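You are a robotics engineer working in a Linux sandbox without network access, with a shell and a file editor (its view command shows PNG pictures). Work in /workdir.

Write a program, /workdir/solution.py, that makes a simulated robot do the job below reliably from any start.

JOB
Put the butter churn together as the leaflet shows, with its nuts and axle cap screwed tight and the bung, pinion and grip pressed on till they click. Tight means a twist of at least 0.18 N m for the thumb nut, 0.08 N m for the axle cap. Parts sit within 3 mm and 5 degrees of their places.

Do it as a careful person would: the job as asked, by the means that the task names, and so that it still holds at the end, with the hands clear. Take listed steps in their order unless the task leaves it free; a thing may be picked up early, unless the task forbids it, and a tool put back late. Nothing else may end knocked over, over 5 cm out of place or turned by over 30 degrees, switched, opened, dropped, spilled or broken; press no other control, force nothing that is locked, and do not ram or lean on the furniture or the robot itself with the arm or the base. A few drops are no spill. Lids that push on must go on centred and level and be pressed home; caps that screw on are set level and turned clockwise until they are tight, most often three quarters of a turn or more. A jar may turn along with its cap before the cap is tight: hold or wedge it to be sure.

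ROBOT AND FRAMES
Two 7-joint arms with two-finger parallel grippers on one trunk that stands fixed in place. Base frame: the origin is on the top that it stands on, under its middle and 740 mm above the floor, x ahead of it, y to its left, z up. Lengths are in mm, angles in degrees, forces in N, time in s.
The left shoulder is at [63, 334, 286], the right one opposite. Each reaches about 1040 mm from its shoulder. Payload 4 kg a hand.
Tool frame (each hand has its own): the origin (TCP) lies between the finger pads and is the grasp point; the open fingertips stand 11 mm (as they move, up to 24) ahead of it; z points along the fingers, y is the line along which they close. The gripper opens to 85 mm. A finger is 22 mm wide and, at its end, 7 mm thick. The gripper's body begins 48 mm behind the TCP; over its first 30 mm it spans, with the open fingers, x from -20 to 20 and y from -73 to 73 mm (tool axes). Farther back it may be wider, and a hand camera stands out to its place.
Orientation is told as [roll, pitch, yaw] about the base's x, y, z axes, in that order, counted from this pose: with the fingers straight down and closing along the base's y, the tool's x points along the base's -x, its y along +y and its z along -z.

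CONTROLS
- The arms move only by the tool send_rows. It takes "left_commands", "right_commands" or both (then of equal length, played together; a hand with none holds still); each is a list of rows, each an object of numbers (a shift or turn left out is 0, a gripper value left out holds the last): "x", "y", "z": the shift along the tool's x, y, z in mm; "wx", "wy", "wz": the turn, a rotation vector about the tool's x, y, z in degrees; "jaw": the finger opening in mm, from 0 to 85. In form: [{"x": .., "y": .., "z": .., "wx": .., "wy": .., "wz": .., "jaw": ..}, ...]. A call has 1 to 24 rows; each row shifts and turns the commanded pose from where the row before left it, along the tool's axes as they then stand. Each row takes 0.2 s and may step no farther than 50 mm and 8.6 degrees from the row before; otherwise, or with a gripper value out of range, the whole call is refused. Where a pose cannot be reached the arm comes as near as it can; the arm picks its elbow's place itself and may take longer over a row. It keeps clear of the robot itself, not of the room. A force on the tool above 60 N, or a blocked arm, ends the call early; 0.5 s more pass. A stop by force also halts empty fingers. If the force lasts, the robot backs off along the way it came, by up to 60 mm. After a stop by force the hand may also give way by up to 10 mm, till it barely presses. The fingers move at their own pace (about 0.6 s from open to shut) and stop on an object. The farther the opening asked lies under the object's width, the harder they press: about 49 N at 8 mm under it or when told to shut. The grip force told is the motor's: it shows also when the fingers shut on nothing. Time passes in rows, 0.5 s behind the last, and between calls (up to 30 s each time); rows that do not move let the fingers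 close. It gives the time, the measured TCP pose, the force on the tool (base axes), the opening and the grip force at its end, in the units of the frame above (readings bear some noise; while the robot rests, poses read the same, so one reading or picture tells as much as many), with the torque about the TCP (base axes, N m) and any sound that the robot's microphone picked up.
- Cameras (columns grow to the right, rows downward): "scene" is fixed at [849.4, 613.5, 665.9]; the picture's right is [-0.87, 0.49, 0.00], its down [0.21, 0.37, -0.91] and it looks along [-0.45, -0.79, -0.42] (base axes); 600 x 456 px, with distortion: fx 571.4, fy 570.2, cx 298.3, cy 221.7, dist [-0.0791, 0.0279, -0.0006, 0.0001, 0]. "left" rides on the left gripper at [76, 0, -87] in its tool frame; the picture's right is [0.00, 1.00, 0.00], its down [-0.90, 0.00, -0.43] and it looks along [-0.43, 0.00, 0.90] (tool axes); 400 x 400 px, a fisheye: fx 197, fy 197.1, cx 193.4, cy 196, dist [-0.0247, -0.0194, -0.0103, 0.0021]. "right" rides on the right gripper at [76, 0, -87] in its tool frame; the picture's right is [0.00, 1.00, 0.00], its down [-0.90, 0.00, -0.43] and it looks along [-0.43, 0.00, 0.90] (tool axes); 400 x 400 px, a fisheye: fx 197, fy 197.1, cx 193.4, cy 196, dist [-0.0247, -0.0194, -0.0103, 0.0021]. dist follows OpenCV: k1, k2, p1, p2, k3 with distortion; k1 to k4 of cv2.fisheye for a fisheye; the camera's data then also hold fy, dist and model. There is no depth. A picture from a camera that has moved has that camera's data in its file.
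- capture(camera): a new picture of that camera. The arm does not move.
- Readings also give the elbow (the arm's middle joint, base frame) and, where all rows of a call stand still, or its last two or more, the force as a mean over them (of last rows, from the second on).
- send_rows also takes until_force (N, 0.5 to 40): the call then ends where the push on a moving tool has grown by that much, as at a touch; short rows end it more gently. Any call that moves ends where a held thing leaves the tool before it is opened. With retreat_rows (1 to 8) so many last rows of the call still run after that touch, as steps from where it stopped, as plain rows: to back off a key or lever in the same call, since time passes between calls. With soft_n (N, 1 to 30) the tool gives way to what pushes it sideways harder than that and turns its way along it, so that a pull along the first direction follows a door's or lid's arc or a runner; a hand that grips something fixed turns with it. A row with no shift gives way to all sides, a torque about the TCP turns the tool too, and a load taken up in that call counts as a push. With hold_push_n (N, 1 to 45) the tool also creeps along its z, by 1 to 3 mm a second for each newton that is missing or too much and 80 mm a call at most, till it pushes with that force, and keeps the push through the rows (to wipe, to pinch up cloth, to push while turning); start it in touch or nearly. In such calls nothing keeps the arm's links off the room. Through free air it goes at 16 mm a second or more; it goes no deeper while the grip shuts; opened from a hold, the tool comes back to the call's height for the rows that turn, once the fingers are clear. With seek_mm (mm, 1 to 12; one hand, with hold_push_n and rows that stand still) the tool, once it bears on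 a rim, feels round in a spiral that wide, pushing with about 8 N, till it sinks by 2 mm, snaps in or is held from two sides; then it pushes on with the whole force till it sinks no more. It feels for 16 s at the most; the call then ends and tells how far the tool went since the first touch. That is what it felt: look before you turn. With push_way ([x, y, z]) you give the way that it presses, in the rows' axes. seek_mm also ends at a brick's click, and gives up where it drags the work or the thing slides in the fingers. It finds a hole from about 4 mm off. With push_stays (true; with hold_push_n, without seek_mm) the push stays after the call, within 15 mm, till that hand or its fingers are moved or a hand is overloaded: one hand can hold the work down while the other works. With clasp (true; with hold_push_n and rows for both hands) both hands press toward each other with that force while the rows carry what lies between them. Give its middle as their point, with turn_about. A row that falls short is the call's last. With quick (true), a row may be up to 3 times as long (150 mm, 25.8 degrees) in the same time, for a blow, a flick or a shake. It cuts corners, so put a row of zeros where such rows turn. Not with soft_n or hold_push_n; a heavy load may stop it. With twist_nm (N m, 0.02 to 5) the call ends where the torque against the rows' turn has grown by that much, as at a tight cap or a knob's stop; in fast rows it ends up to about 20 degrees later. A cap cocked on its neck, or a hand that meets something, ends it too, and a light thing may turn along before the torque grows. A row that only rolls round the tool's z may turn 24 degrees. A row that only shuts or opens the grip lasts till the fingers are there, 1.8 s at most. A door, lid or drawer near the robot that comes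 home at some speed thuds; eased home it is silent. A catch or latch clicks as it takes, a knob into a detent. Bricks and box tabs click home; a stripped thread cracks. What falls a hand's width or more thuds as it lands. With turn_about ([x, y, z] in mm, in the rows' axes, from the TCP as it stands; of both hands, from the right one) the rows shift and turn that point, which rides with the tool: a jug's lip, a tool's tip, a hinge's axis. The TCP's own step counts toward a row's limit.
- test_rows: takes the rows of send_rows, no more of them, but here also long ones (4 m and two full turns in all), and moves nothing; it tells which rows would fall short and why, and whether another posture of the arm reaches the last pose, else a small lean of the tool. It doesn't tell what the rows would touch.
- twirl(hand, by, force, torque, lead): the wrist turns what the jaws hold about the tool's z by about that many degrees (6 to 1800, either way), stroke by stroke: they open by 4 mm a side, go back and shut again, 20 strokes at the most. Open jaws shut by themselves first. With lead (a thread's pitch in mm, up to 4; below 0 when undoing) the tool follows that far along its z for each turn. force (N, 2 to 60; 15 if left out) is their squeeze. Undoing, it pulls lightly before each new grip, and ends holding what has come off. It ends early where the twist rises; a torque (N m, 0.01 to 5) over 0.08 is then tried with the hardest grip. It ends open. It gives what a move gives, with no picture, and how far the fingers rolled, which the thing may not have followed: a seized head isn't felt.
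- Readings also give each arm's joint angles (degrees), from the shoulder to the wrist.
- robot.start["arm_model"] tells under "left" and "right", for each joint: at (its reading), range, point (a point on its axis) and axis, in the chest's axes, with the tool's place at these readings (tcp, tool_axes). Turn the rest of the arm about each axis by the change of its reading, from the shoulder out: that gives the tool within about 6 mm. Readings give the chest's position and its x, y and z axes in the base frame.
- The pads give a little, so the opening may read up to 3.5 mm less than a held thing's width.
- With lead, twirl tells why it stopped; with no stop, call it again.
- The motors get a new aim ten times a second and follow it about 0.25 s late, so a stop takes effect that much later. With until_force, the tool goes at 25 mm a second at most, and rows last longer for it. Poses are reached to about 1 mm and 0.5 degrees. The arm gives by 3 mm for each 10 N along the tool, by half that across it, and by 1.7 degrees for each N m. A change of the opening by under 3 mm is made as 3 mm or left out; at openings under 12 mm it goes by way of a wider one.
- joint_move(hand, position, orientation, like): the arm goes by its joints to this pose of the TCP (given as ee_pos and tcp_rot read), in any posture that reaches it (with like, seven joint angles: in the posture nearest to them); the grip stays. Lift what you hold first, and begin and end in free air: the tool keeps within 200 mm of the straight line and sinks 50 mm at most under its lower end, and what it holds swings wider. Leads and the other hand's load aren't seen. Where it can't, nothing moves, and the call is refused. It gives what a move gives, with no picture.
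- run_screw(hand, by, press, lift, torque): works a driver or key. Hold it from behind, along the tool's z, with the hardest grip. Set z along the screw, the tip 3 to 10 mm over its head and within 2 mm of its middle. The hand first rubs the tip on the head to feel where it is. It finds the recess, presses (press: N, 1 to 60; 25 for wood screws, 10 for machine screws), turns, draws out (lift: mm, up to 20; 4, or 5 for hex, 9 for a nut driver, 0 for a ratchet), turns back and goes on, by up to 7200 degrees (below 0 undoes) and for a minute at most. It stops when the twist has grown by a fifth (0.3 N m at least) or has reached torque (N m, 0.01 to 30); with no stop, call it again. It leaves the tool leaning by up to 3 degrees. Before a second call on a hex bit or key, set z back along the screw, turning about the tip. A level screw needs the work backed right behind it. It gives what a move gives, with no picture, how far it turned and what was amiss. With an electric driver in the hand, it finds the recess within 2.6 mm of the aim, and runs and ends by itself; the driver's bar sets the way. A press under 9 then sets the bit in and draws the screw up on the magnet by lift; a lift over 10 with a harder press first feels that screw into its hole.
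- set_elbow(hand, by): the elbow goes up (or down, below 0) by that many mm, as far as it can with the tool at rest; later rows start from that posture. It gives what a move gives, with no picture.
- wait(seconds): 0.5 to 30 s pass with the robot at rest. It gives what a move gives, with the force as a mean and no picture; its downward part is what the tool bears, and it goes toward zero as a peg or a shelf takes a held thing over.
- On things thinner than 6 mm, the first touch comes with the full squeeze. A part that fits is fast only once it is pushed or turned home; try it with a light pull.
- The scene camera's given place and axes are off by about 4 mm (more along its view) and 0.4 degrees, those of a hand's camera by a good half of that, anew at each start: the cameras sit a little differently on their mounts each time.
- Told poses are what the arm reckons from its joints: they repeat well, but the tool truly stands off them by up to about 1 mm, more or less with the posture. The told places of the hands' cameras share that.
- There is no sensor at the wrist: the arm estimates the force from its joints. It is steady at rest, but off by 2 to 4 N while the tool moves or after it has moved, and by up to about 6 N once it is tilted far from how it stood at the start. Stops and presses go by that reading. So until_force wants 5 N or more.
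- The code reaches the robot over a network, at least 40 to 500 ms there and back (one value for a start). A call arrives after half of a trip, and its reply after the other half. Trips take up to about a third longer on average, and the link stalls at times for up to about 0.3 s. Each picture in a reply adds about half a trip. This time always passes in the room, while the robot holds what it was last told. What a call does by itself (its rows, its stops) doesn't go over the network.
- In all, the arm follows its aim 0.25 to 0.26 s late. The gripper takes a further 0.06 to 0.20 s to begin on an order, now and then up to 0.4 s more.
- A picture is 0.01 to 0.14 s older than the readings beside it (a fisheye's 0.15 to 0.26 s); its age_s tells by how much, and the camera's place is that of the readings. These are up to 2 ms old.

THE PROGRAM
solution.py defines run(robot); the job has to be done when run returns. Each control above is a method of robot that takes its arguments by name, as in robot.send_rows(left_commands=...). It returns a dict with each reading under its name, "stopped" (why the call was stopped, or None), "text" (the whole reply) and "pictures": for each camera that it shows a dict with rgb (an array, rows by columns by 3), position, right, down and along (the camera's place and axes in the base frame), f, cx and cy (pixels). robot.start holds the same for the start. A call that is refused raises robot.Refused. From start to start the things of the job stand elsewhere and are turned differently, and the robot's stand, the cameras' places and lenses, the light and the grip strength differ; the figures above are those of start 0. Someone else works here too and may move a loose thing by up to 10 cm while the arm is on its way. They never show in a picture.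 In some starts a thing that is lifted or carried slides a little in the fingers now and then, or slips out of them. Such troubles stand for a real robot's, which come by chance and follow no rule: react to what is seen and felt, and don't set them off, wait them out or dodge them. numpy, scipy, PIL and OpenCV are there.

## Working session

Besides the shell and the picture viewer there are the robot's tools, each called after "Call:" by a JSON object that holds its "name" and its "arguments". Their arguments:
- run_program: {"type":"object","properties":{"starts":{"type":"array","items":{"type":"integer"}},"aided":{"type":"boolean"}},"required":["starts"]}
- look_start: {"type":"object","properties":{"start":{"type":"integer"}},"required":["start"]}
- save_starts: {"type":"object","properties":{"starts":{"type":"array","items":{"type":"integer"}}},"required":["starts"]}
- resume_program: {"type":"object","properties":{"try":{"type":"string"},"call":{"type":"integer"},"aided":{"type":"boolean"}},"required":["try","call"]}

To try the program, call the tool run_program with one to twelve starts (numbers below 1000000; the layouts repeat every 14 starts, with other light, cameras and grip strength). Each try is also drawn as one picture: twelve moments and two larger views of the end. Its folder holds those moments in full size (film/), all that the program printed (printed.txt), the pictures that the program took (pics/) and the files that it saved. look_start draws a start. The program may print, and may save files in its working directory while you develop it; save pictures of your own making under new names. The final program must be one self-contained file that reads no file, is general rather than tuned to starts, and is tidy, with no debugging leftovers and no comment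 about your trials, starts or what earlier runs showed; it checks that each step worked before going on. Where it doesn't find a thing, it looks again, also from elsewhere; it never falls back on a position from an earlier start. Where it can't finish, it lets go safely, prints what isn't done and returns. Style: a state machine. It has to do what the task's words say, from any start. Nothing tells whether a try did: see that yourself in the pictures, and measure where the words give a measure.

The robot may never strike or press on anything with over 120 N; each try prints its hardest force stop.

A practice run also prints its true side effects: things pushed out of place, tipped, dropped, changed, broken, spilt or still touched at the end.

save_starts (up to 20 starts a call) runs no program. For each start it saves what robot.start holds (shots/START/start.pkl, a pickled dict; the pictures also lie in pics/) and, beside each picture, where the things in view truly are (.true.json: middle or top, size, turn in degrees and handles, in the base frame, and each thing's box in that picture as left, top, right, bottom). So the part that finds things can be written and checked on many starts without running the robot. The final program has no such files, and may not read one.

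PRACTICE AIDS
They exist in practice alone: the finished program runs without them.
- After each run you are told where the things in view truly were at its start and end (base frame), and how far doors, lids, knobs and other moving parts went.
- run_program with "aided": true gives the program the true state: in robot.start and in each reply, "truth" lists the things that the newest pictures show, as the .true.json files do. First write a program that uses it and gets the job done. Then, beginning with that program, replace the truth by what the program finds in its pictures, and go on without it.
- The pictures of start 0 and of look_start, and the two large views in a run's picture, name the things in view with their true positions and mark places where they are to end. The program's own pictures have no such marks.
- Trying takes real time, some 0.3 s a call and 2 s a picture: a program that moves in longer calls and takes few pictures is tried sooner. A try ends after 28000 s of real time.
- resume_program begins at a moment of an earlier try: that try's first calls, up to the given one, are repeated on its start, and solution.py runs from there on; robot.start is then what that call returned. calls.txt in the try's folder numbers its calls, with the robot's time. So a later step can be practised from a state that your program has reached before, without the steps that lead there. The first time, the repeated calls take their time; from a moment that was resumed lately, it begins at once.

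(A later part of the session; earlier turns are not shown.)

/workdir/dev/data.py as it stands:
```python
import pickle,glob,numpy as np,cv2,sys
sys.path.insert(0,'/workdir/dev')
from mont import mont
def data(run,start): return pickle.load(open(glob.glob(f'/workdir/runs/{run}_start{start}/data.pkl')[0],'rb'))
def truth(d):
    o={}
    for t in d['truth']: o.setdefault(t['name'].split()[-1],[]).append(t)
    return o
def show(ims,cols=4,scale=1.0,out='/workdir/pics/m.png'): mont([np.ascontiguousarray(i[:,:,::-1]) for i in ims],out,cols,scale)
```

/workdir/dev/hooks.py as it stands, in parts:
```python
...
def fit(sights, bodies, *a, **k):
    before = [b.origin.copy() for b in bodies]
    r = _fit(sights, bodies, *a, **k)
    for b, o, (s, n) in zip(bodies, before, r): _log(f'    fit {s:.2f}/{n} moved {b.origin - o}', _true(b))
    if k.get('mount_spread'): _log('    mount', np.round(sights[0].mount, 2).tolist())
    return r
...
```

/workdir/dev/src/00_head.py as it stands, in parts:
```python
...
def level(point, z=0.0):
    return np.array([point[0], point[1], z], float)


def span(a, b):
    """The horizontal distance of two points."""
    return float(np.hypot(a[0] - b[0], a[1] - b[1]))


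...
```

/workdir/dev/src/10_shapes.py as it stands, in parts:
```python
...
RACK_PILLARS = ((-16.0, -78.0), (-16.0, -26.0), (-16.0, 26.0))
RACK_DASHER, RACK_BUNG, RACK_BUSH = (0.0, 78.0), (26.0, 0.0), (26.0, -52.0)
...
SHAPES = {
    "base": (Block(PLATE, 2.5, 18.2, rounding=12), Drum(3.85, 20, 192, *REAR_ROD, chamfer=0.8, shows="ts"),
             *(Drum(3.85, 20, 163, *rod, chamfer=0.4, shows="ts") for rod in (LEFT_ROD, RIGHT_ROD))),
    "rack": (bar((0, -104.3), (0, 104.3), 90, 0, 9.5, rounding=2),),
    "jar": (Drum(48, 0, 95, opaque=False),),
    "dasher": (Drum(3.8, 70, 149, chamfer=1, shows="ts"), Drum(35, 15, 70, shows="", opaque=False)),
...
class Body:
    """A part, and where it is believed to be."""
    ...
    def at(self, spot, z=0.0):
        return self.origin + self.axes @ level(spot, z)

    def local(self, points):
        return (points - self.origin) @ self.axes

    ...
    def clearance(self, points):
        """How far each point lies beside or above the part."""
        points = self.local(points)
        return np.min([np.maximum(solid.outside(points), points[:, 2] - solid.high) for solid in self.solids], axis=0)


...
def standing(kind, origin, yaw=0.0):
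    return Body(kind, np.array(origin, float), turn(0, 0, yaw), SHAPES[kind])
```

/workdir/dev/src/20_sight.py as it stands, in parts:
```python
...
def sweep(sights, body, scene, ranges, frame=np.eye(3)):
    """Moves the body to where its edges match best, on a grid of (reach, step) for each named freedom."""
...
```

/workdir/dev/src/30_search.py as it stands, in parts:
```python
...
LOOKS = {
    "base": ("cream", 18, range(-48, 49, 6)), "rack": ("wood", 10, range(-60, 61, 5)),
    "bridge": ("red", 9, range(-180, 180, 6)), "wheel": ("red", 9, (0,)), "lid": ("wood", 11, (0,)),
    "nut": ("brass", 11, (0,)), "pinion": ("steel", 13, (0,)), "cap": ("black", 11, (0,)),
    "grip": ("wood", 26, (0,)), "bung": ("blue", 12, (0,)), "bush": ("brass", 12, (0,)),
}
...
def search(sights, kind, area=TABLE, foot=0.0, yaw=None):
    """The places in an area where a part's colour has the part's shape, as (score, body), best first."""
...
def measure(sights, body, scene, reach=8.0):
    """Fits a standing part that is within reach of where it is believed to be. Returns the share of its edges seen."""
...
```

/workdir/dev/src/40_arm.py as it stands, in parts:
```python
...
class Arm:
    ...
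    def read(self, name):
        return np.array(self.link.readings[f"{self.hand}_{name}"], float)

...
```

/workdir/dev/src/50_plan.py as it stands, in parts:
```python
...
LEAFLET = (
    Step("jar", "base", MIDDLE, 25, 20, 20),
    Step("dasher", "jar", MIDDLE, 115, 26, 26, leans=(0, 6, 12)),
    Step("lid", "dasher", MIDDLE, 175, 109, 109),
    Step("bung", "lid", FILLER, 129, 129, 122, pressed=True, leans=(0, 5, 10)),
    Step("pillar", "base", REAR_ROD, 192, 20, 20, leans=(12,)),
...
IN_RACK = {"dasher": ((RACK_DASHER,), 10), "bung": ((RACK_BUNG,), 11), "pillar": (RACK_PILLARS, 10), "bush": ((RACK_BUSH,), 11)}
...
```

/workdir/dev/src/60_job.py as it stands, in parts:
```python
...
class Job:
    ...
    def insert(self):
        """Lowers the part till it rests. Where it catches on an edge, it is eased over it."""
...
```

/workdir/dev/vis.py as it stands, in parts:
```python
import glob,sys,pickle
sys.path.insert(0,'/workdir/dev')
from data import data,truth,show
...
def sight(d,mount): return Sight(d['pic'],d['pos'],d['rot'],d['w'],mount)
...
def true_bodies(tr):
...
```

View /workdir/pics/m.png

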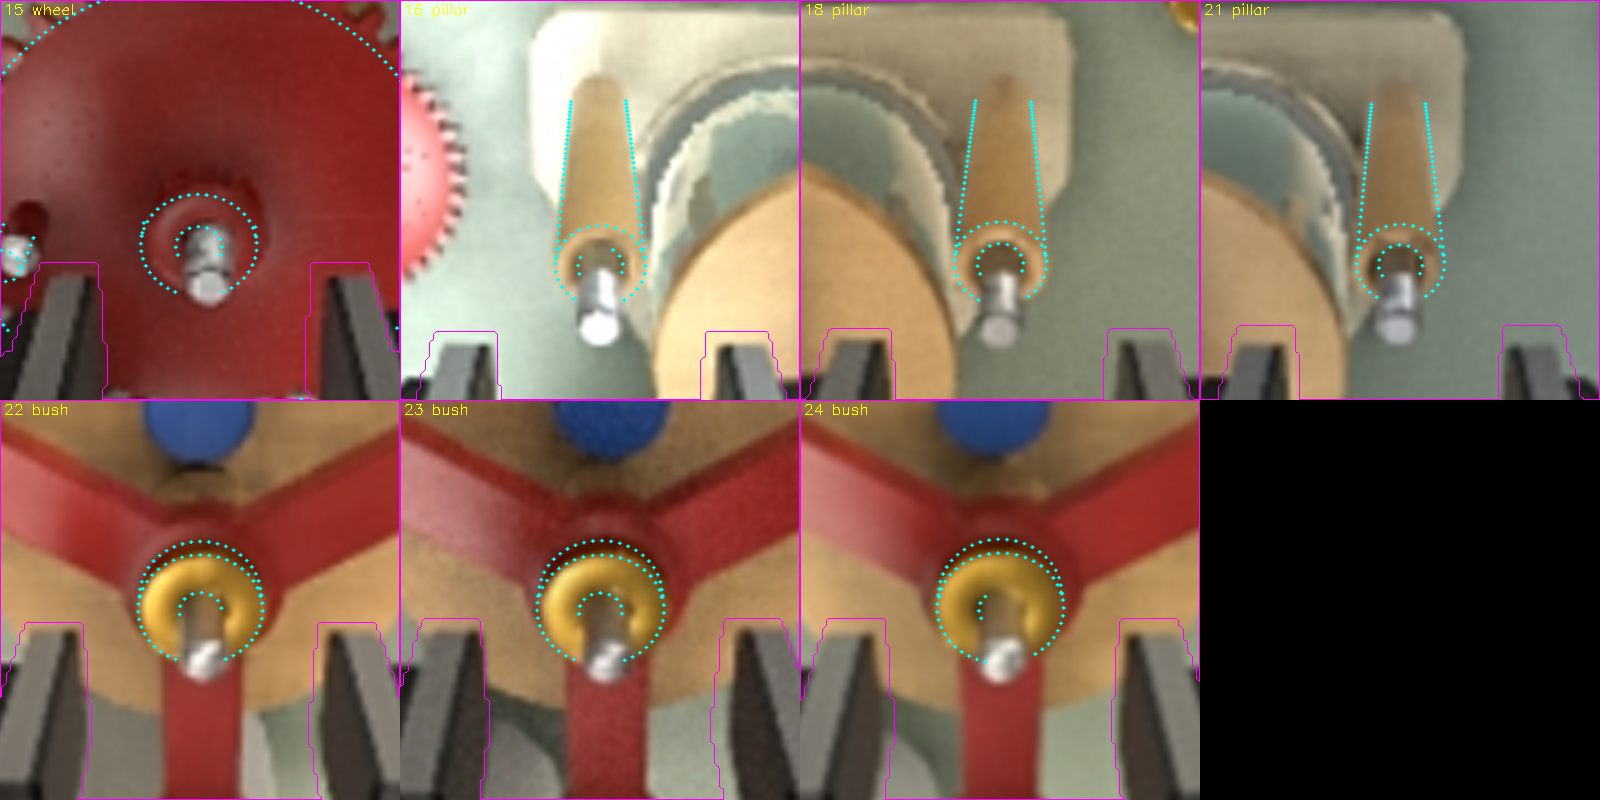

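```bash
cd /workdir && cat > /tmp/t1.py <<'E'
import sys; sys.path.insert(0,'/workdir/dev')
from vis import *
res={}
for st in range(14,26):
    for i,d in enumerate(data('018',st)):
        if d['tag']!='aim': continue
        s=sight(d,d['mount']); k,o,a=d['held']; b=Body(k,o.copy(),a.copy(),SHAPES[k])
        sc=[Body(k_,o_,a_,SHAPES[k_]) for k_,o_,a_ in d['scene']]
        T=[t for t in true_bodies(d['truth']) if t.kind==k]; t=min(T,key=lambda t:np.linalg.norm(t.origin-o)) if T else None
        sweep([s],b,sc,{'z':(10,0.5)}); z1=b.origin[2]-o[2]
        r=fit([s],{b:{'z':2,'swell':0.2}},sc)[0]
        res.setdefault(k,[]).append(f"{st}:{b.origin[2]-o[2]:.1f}/{(t.origin[2]-o[2]) if t else np.nan:.1f}({r[0]:.2f})")
for k,v in res.items(): print(k,' '.join(v))
E
python3 /tmp/t1.py
cat > /tmp/t2.py <<'E'
import sys; sys.path.insert(0,'/workdir/dev')
from vis import *
res={}
for st in range(14,26):
    for i,d in enumerate(data('018',st)):
        if d['tag']!='take' or d['pos'][1]>-480: continue
        s=sight(d,d['mount'])
        sc=[Body(k_,o_,a_,SHAPES[k_]) for k_,o_,a_ in d['scene']]
        R=[b for b in sc if b.kind=='rack']
        if not R or span(R[0].origin,d['pos'])>110: continue
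        T=true_bodies(d['truth']); rack=R[0]
        sh=measure([s],rack,sc,6); res.setdefault(('rack',True),[]).append(sh)
        for k,(spots,foot) in {"dasher": ((RACK_DASHER,), 10), "bung": ((RACK_BUNG,), 11), "pillar": (RACK_PILLARS, 10), "bush": ((RACK_BUSH,), 11)}.items():
            for sp in spots:
                b=standing(k,rack.at(sp,foot),rack.yaw)
                if span(b.origin,d['pos'])>60 or b.top>d['pos'][2]: continue
                there=any(t.kind==k and np.linalg.norm(t.origin-b.origin)<6 for t in T)
                others=[o for o in sc if span(o.origin,b.origin)>6 or o.kind!=k]
                o=b.origin.copy()
                sh=measure([s],b,others,3)
                res.setdefault((k,there),[]).append(sh)
                if k in LOOKS:
                    f=search([s],k,((o[0]-12,o[0]+12),(o[1]-12,o[1]+12)),foot,0)
                    res.setdefault((k+' colour',there),[]).append(f[0][0] if f else 0)
for k in sorted(res): v=np.array(res[k]); print(k,len(v),np.percentile(v,[0,5,25,50,75,95,100]))
E
python3 /tmp/t2.py; dev/D 018_start14 '^aim lid' '^take bung' 170 | head -30
```

```text
jar 14:0.3/-0.2(0.46) 15:-0.2/-1.1(0.36) 16:1.1/-0.9(0.54) 17:-0.6/-0.9(0.49) 18:-0.4/-0.3(0.48) 19:-0.5/-0.9(0.44) 20:-1.1/-0.4(0.53) 21:1.1/-0.5(0.46) 22:0.5/-0.3(0.57) 23:-1.7/-0.4(0.48) 24:-1.3/-0.9(0.39) 25:-7.0/-7.1(0.41)
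dasher 14:0.6/0.1(0.45) 15:-2.3/-0.3(0.29) 16:-0.3/0.1(0.67) 18:3.5/0.1(0.61) 19:-2.7/-0.3(0.66) 20:-0.4/-0.4(0.71) 21:2.9/-1.0(0.53) 22:-2.5/-0.7(0.52) 23:-4.8/-0.6(0.29) 24:1.0/-0.4(0.65)
lid 14:0.0/-0.2(0.55) 15:0.9/-0.2(0.40) 16:-0.2/-0.8(0.53) 18:0.6/-0.3(0.64) 19:-0.5/-0.4(0.48) 20:1.2/-0.5(0.69) 21:-0.7/-0.7(0.55) 22:-0.1/-0.3(0.58) 23:-0.2/-1.2(0.40) 24:1.2/-0.9(0.73)
bung 14:-0.3/-0.1(0.50) 15:-0.2/0.4(0.34) 16:-0.0/0.5(0.49) 18:-0.4/-0.3(0.45) 19:-0.2/-0.3(0.47) 20:-1.5/-0.0(0.59) 21:-0.6/-0.2(0.48) 22:-0.1/0.1(0.54) 23:-0.1/-0.2(0.42) 24:-0.5/-0.2(0.51)
pillar 14:1.9/0.1(0.60) 14:2.4/-0.6(0.68) 14:0.1/-0.4(0.57) 15:1.7/-0.4(0.57) 15:0.3/-0.0(0.51) 15:1.9/-0.5(0.58) 16:-0.2/-0.6(0.40) 16:0.5/-0.3(0.38) 16:-0.1/0.3(0.54) 18:-0.8/-0.3(0.70) 18:0.0/-0.2(0.68) 18:-0.5/-0.3(0.71) 19:-0.4/0.1(0.46) 19:-0.5/0.3(0.61) 19:0.9/-0.2(0.49) 20:-0.9/0.2(0.82) 20:1.6/2.2(0.80) 21:-0.2/-0.5(0.51) 21:1.3/0.2(0.73) 21:0.2/-0.1(0.58) 22:1.3/0.4(0.55) 22:1.3/0.4(0.38) 22:-0.2/-0.5(0.40) 23:0.2/0.7(0.63) 23:-1.2/-0.0(0.32) 23:0.8/0.2(0.42) 24:0.2/0.2(0.82) 24:0.2/-0.1(0.70) 24:-0.3/0.4(0.58)
bridge 14:0.9/-0.9(0.69) 15:-1.9/-1.1(0.35) 19:1.3/-0.2(0.46) 22:1.0/0.3(0.56) 23:1.9/-0.6(0.49) 24:-0.8/-1.0(0.51)
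bush 15:2.1/1.3(0.52) 19:1.3/-0.0(0.49) 22:0.8/-0.2(0.65) 23:2.1/-0.3(0.53) 24:0.5/-0.2(0.46)
nut 15:0.8/1.2(0.52) 15:0.7/-0.7(0.55) 19:0.8/-0.1(0.78) 19:0.7/-0.1(0.78)
pinion 15:0.1/-2.3(0.44) 19:0.9/0.4(0.64)
wheel 15:0.9/-2.5(0.31) 19:1.9/-0.3(0.33)
cap 19:0.4/0.4(0.60)
grip 19:-0.9/0.6(0.67)
('bung', False) 52 [0.37 0.42 0.57 0.61 0.68 0.72 0.76]
('bung', True) 20 [0.71 0.74 0.75 0.79 0.82 0.83 0.83]
('bung colour', False) 52 [0. 0. 0. 0. 0. 0. 0.]
('bung colour', True) 20 [0.95 0.95 0.95 0.96 0.97 0.98 0.98]
('bush', True) 72 [0.5  0.6  0.7  0.74 0.79 0.84 0.88]
('bush colour', True) 72 [0.56 0.59 0.76 0.83 0.87 0.89 0.9 ]
('dasher', False) 20 [0.   0.   0.01 0.04 0.06 0.12 0.62]
('dasher', True) 20 [0.67 0.72 0.74 0.8  0.85 0.87 0.89]
('pillar', False) 50 [0.07 0.11 0.14 0.16 0.17 0.21 0.25]
('pillar', True) 142 [0.38 0.5  0.61 0.69 0.76 0.89 0.93]
('rack', True) 112 [0.71 0.74 0.82 0.88 0.9  0.92 0.94]
aim lid t=180.9
 . 181.7 1 [250.1 -387.1 234.5] h0.2 l0.1 F[-0.7 -0.1 0.8] w24.1
 look #21 lid [250.2 -387.1 197.2] y0.2 ERR [-0.8 -0.1 0.2] dy0.2
 fit 0.86/405 moved [0.1 0.3 0.] base [249.1 -387.1 0.] y0.4 ERR [0.1 -0.1 0.] dy0.4
 fit 0.56/418 moved [0.2 0. -0.] lid [250.4 -387.1 197.2] y0.2 ERR [-0.6 -0.1 0.2] dy0.2
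 . 183.0 2 [249.2 -385.8 215.8] h0.2 l0.1 F[-0.8 0.9 1.4] w24.1
 . 183.8 1 [250.2 -386.9 216.8] h0.2 l0.1 F[-1.2 0.7 0.6] w24.1
insert lid t=183.8
 . 189.2 24 uf: 7.0 [250.3 -387.3 156.8] h0.2 l-0.2 F[-1.8 -0.3 0.3] w24.1
 . 190.9 6 uf: 7.0 [249.9 -387.5 148.7] h0.2 l-0.3 F[-1.3 -0.7 0.5] w24.1 @ 5 
 . 192.5 5 push: 8 [250. -387.3 148.7] h0.1 l-0.2 F[-2.2 0.1 6.4] w24.1
 . 193.6 3 uf: 7.0 [250. -387.3 148.7] h0.2 l-0.2 F[-1.5 0. 1.1] w24.1 @ 2 
 . 210.6 5 push: 8, seek_mm: 1.5 [250.7 -387.2 145.] h2.7 l0.1 F[-2. 0.9 6.5] w24.1 the right tool went since the first touch: [0.5, 0.1, -3.8]
release lid t=210.6
 . 212.1 1 [250.5 -387.1 144.9] h2.9 l0.1 F[-1.6 0.5 0.2] w40.0
 . 213.3 3 [250.6 -386.8 177.4] h1.9 l0.0 F[-0.9 -0.4 0.6] w40.0
check lid t=213.3
 . 214.1 1 [250.5 -386.7 177.] h2.0 l0.1 F[-0.9 -0.4 0.7] w40.0
 look #22 
 fit 0.77/781 moved [0.1 -0.2 0.] base [248.8 -386.8 0.] y0.2 ERR [-0.2 0.2 0.] dy0.2
 fit 0.74/382 moved [0.6 -0.5 1.3] lid [250.5 -387.1 110.3] y5.6 ERR [-0.5 -0.1 1.3] dy-0.4
next_step bung t=214.1
take bung t=214.1
```

```bash
cd /workdir && cat > /tmp/t3.py <<'E'
import sys,time; sys.path.insert(0,'/workdir/dev')
from vis import *
IN={"dasher": ((RACK_DASHER,), 10), "bung": ((RACK_BUNG,), 11), "pillar": (RACK_PILLARS, 10), "bush": ((RACK_BUSH,), 11)}
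for st in range(14,26):
    D=data('018',st); m=D[6]['mount']; S=[sight(d,m) for d in D[:6]]
    T=[]
    for d in D[:6]:
        for t in true_bodies(d['truth']):
            if not any(o.kind==t.kind and span(o.origin,t.origin)<3 for o in T): T.append(t)
    sc=[Body(k_,o_,a_,SHAPES[k_]) for k_,o_,a_ in D[6]['scene'] if k_ not in IN and k_!='jar']
    rack=[b for b in sc if b.kind=='rack'][0]; out=[]
    def err(b):
        c=[t for t in T if t.kind==b.kind]
        return min(span(t.origin,b.origin) for t in c) if c else -1
    for k,(spots,foot) in IN.items():
        for sp in spots:
            b=standing(k,rack.at(sp,foot),rack.yaw); e0=err(b)
            sh=measure(S,b,sc,4); t=f'{k[:4]} {sh:.2f} e{e0:.1f}>{err(b):.1f}'
            if k in LOOKS:
                f=search(S,k,((rack.origin[0]-110,rack.origin[0]+110),(rack.origin[1]-110,rack.origin[1]+110)),foot,0)
                t+=f' c{f[0][0]:.2f}/{err(f[0][1]):.0f},{f[1][0]:.2f}'
            out.append(t)
    f=search(S,'jar'); j=[]
    for s_,b in f[:3]: j.append(f'{s_:.2f}/{measure(S,b,sc):.2f}/{err(b):.0f}')
    print(st,' | '.join(out),'JAR',j)
E
python3 /tmp/t3.py; grep -h twirl runs/018_start19/log.txt | cut -c1-330 | tail -8; grep -h 'heard' runs/018_*/log.txt | sed 's/.*heard/heard/' | sort | uniq -c; grep -h -B3 -A2 'left the tool' runs/018_*/log.txt | cut -c1-260
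```

```text
14 dash 0.73 e1.3>1.3 | bung 0.78 e2.3>0.7 c0.96/1,0.00 | pill 0.60 e2.4>1.2 | pill 0.57 e1.6>1.6 | pill 0.53 e1.8>0.8 | bush 0.59 e2.2>1.5 c0.71/3,0.29 JAR ['1.34/0.55/1', '0.92/0.16/152', '0.77/0.24/225']
15 dash 0.80 e1.2>2.4 | bung 0.80 e3.2>2.6 c0.96/5,0.00 | pill 0.70 e3.9>3.5 | pill 0.75 e3.6>3.0 | pill 0.73 e3.0>3.6 | bush 0.67 e3.5>3.6 c0.64/4,0.33 JAR ['1.28/0.53/2', '0.90/0.19/177', '0.82/0.25/231']
16 dash 0.76 e2.4>1.2 | bung 0.79 e2.2>2.3 c0.96/2,0.01 | pill 0.74 e2.6>1.9 | pill 0.70 e2.2>2.5 | pill 0.64 e2.6>1.4 | bush 0.67 e2.5>1.9 c0.69/2,0.31 JAR ['1.22/0.50/0', '0.88/0.21/180', '0.76/0.26/238']
17 dash 0.77 e1.7>0.8 | bung 0.76 e1.8>1.0 c0.95/1,0.01 | pill 0.82 e1.9>0.7 | pill 0.77 e2.2>0.4 | pill 0.68 e2.0>0.4 | bush 0.68 e2.1>0.5 c0.68/4,0.23 JAR ['1.18/0.54/1', '0.82/0.20/134', '0.81/0.28/261']
18 dash 0.80 e1.7>0.4 | bung 0.77 e1.1>1.7 c0.96/2,0.00 | pill 0.71 e1.9>0.5 | pill 0.77 e1.4>1.1 | pill 0.74 e1.0>1.2 | bush 0.69 e1.5>0.9 c0.69/2,0.28 JAR ['1.33/0.52/0', '0.91/0.21/202', '0.78/0.26/217']
19 dash 0.74 e2.1>0.1 | bung 0.78 e2.2>0.3 c0.96/2,0.00 | pill 0.65 e2.4>0.7 | pill 0.65 e2.0>0.8 | pill 0.59 e1.9>0.9 | bush 0.59 e1.8>1.2 c0.64/3,0.34 JAR ['1.14/0.43/1', '0.88/0.21/183', '0.80/0.27/210']
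20 dash 0.86 e2.1>0.3 | bung 0.80 e1.7>1.0 c0.96/1,0.00 | pill 0.78 e1.9>1.0 | pill 0.74 e2.3>1.4 | pill 0.80 e2.2>0.6 | bush 0.72 e1.8>1.4 c0.70/3,0.35 JAR ['0.94/0.50/0', '0.88/0.19/174', '0.78/0.29/210']
21 dash 0.85 e1.4>0.7 | bung 0.78 e1.9>0.9 c0.97/1,0.00 | pill 0.69 e1.8>0.7 | pill 0.78 e2.6>0.4 | pill 0.73 e2.6>0.3 | bush 0.66 e2.5>0.8 c0.71/2,0.20 JAR ['1.33/0.52/1', '0.97/0.23/182', '0.76/0.22/226']
22 dash 0.81 e2.0>0.5 | bung 0.80 e1.6>0.6 c0.96/2,0.00 | pill 0.75 e1.3>1.0 | pill 0.77 e1.9>0.4 | pill 0.73 e1.5>0.7 | bush 0.72 e2.0>0.6 c0.74/2,0.27 JAR ['0.92/0.16/150', '0.88/0.44/0', '0.85/0.30/181']
23 dash 0.73 e2.7>2.0 | bung 0.78 e1.4>1.8 c0.96/2,0.00 | pill 0.73 e1.7>2.2 | pill 0.72 e0.8>2.2 | pill 0.70 e1.4>2.1 | bush 0.65 e1.6>1.9 c0.64/3,0.36 JAR ['1.11/0.44/1', '0.82/0.31/200', '0.82/0.21/216']
24 dash 0.76 e2.4>0.9 | bung 0.78 e1.7>1.1 c0.96/1,0.00 | pill 0.72 e2.4>0.7 | pill 0.76 e1.9>0.6 | pill 0.73 e2.3>0.7 | bush 0.61 e2.1>0.6 c0.70/1,0.23 JAR ['1.06/0.34/1', '1.03/0.21/261', '0.84/0.23/257']
25 dash 0.72 e1.8>0.3 | bung 0.76 e1.6>0.8 c0.95/1,0.00 | pill 0.62 e1.6>1.2 | pill 0.67 e1.7>0.7 | pill 0.65 e1.6>0.8 | bush 0.51 e2.4>0.6 c0.64/1,0.24 JAR ['1.12/0.36/0', '0.90/0.17/182', '0.77/0.18/197']
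      . 693.0 twirl0 {'by': 720, 'force': 25, 'torque': 0.3, 'lead': 1.25} [ 279.9 -332.5  175. ] h-28.5 l-0.7 F[-1.2 -0.1  0.9] w40.8 head pan, tilt: [-50.6, 65.0] fingers rolled: 11.0 strokes: 2 stopped: the twist at the wrist rose to the torque asked for
      . 770.3 twirl0 {'by': 720, 'force': 25, 'torque': 0.3, 'lead': 1.25} [ 280.5 -457.3  183.3] h-180.2 l0.1 F[ 0.8  0.6 -0.2] w41.1 head pan, tilt: [-50.6, 65.0] fingers rolled: 720.0 strokes: 5
      . 830.4 twirl0 {'by': 720, 'force': 25, 'torque': 0.3, 'lead': 1.25} [ 280.1 -456.9  180.5] h-180.6 l0.0 F[-1.   0.9 -1. ] w41.1 head pan, tilt: [-50.6, 65.0] fingers rolled: 720.0 strokes: 5
      . 890.4 twirl0 {'by': 720, 'force': 25, 'torque': 0.3, 'lead': 1.25} [ 279.8 -457.2  178.3] h-180.7 l-0.7 F[-0.7  1.1 -1.9] w41.1 head pan, tilt: [-50.6, 65.0] fingers rolled: 720.0 strokes: 5
      . 912.2 twirl0 {'by': 720, 'force': 25, 'torque': 0.3, 'lead': 1.25} [ 279.8 -457.   177.5] h-18.5 l0.5 F[-0.7  1.  -1. ] w41.1 head pan, tilt: [-50.6, 65.0] fingers rolled: 11.0 strokes: 2 stopped: the twist at the wrist rose to the torque asked for
      . 1083.3 twirl0 {'by': 720, 'force': 25, 'torque': 0.16, 'lead': 1.25} [ 178.7 -395.5  210.5] h0.2 l-1.0 F[-0.3  0.7  0.6] w35.1 head pan, tilt: [-50.6, 65.0] fingers rolled: 720.0 strokes: 6
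      . 1142.7 twirl0 {'by': 720, 'force': 25, 'torque': 0.16, 'lead': 1.25} [ 178.4 -395.6  207.7] h0.5 l-0.9 F[-0.3  1.6  0. ] w35.1 head pan, tilt: [-50.6, 65.0] fingers rolled: 720.0 strokes: 6
      . 1154.3 twirl0 {'by': 720, 'force': 25, 'torque': 0.16, 'lead': 1.25} [ 178.6 -395.5  207.6] h-4.8 l-0.7 F[ 0.1  0.9 -2.6] w35.7 head pan, tilt: [-50.6, 65.0] fingers rolled: 2.0 strokes: 2 stopped: the twist at the wrist rose to the torque asked for
     13 heard: snap
      1 heard: thud stopped in row 5 (right hand): the held thing left the tool; the commanded pose is now the measured one
      . 407.5 send_1  [ 300.7 -612.5   26.8] h18.2 l-0.1 F[-1.7  0.2 -0.4] w16.0
      . 408.9 send_4  [ 300.2 -612.6   51.3] h18.2 l0.0 F[-0.6  0.5 -1.7] w16.0
carry bridge t=408.9
      . 410.4 send_15  [ 299.7 -612.1  194.5] h18.2 l-0.2 F[-1.4  0.1  0.1] w0.0 heard: thud stopped in row 5 (right hand): the held thing left the tool; the commanded pose is now the measured one
  TROUBLE in carry: the bridge is no longer between the fingers
recover bridge t=410.4
--
      . 484.6 send_1  [ 115.5 -683.3   49.1] h-80.9 l0.0 F[-0.8  0.5  0.7] w36.1
      . 485.5 send_1  [ 115.8 -683.6   47.8] h-80.9 l0.0 F[-1.1  0.6  1.4] w36.1
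      . 486.7 send_1  [ 115.8 -683.5   47.7] h-80.9 l0.0 F[-1.   1.   1.3] w21.3
      . 488.3 send_4  [ 116.4 -683.9   72.2] h-80.9 l0.0 F[-1.3 -0.5  0.6] w0.0 stopped in row 4 (right hand): the held thing left the tool; the commanded pose is now the measured one
  TROUBLE in take: the bush is no longer between the fingers
recover bush t=488.3
--
      . 381.4 send_6 {'until_force': 9} [  99.2 -722.2  141. ] h-84.5 l12.1 F[ 1.8  0.1 -0.4] w32.0
      . 382.6 send_1  [  99.9 -721.2  140.2] h-84.5 l12.1 F[ 1.7 -0.4 -1.7] w32.0
      . 384.2 send_1  [  99.6 -721.3  140.1] h-84.2 l12.0 F[ 0.9 -0.8 -2.1] w17.2
      . 386.0 send_6  [  99.8 -721.1  170.4] h-84.2 l12.0 F[ 1.4 -1.7 -1.9] w0.0 stopped in row 5 (right hand): the held thing left the tool; the commanded pose is now the measured one
  TROUBLE in take: the pillar is no longer between the fingers
recover pillar t=386.0
```

```bash
cd /workdir && cat > /tmp/t4.py <<'E'
import sys,time; sys.path.insert(0,'/workdir/dev')
from vis import *
for f in ('40_arm','50_plan'): exec(open(f'/workdir/dev/src/{f}.py').read())
off={}; res={}
for st in range(14,26):
    D=data('018',st)
    for i,d in enumerate(D):
        sc=[Body(k_,o_,a_,SHAPES[k_]) for k_,o_,a_ in d['scene']]
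        if d['tag']=='take' and d['kind'] in('dasher',):
            s=sight(d,d['mount']); rack=[b for b in sc if b.kind=='rack'][0]; measure([s],rack,sc,6)
            for t in true_bodies(d['truth']):
                if t.kind in IN_RACK and rack.clearance(level(t.origin)[None])[0]<0:
                    p=rack.local(t.origin); sp=min(IN_RACK[t.kind][0],key=lambda q:span(q,p)); off.setdefault((t.kind,sp),[]).append(p[:2])
        if d['tag']=='check':
            n=len(LEAFLET)-d['left']; s=sight(d,d['mount']); ch={b.kind:b for b in sc if b.origin[2]>15 or b.kind=='base'}
            for m in (n,n+1,n+2):
                if m>=len(LEAFLET): continue
                sp=LEAFLET[m]
                base=ch['base']; o=level(ch[sp.onto].at(sp.spot) if sp.onto in ch and sp.kind=='bung' else base.at(sp.spot if sp.kind!='grip' else (-66,35)),sp.home)
                b=standing(sp.kind,o,base.yaw)
                c=0
                if sp.kind in LOOKS:
                    f=search([s],sp.kind,((o[0]-8,o[0]+8),(o[1]-8,o[1]+8)),sp.home,base.yaw); c=f[0][0] if f else -1
                sh=measure([s],b,sc,2)
                res.setdefault((sp.kind,m==n),[]).append((c,sh))
for k,v in off.items(): print(k,np.mean(v,0),np.std(v,0))
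for k in sorted(res): v=np.array(res[k]); print(k,len(v),'colour',np.percentile(v[:,0],[0,50,100]),'edges',np.percentile(v[:,1],[0,50,100]))
E
python3 /tmp/t4.py; grep -h ' base \[' runs/018_*/log.txt | grep fit | awk '{print $2}' | sort | head -12 | tr '\n' ' '
```

```text
('dasher', (0.0, 78.0)) [-0.17 76.53] [0.86 0.6 ]
('pillar', (-16.0, -78.0)) [-14.84 -79.5 ] [1.25 0.63]
('pillar', (-16.0, -26.0)) [-14.8  -27.36] [1.15 0.73]
('pillar', (-16.0, 26.0)) [-14.9   24.65] [1.04 0.85]
('bush', (26.0, -52.0)) [ 27.25 -53.29] [1.15 0.74]
('bung', (26.0, 0.0)) [27.24 -1.21] [1.04 0.5 ]
('bridge', False) 18 colour [-1.    0.01  0.02] edges [0.14 0.2  0.24]
('bridge', True) 6 colour [0.78 0.78 0.8 ] edges [0.6  0.65 0.67]
('bung', False) 20 colour [-1.   -0.5   0.01] edges [0.24 0.49 0.83]
('bung', True) 10 colour [0.95 0.96 0.96] edges [0.74 0.76 0.82]
('bush', False) 14 colour [-1.   -1.    0.04] edges [0.18 0.29 0.45]
('bush', True) 5 colour [0.68 0.69 0.73] edges [0.54 0.58 0.64]
('cap', False) 4 colour [-1.    0.01  0.11] edges [0.21 0.23 0.35]
('cap', True) 1 colour [0.83 0.83 0.83] edges [0.82 0.82 0.82]
('dasher', False) 10 colour [0. 0. 0.] edges [0.03 0.05 0.1 ]
('dasher', True) 10 colour [0. 0. 0.] edges [0.49 0.59 0.71]
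('grip', False) 3 colour [0.04 0.04 0.06] edges [0.24 0.24 0.28]
('grip', True) 1 colour [0.84 0.84 0.84] edges [0.72 0.72 0.72]
('jar', True) 10 colour [0. 0. 0.] edges [0.42 0.45 0.53]
('lid', False) 20 colour [-1. -1. -1.] edges [0.16 0.28 0.32]
('lid', True) 10 colour [0.77 0.79 0.8 ] edges [0.68 0.71 0.75]
('nut', False) 18 colour [-1.    0.01  0.01] edges [0.17 0.28 0.34]
('nut', True) 4 colour [0.6  0.82 0.84] edges [0.7  0.75 0.79]
('pillar', False) 60 colour [0. 0. 0.] edges [0.06 0.36 0.58]
('pillar', True) 28 colour [0. 0. 0.] edges [0.58 0.69 0.8 ]
('pinion', False) 4 colour [-1.   -0.47  0.07] edges [0.   0.26 0.3 ]
('pinion', True) 2 colour [0.74 0.75 0.75] edges [0.66 0.71 0.76]
('wheel', False) 4 colour [-1. -1. -1.] edges [0.08 0.25 0.31]
('wheel', True) 2 colour [0.87 0.88 0.9 ] edges [0.49 0.51 0.52]
0.46/2188 0.48/2228 0.49/2242 0.52/2247 0.53/2242 0.55/2212 0.57/2225 0.61/375 0.61/759 0.62/2229 0.62/375 0.62/401 
```

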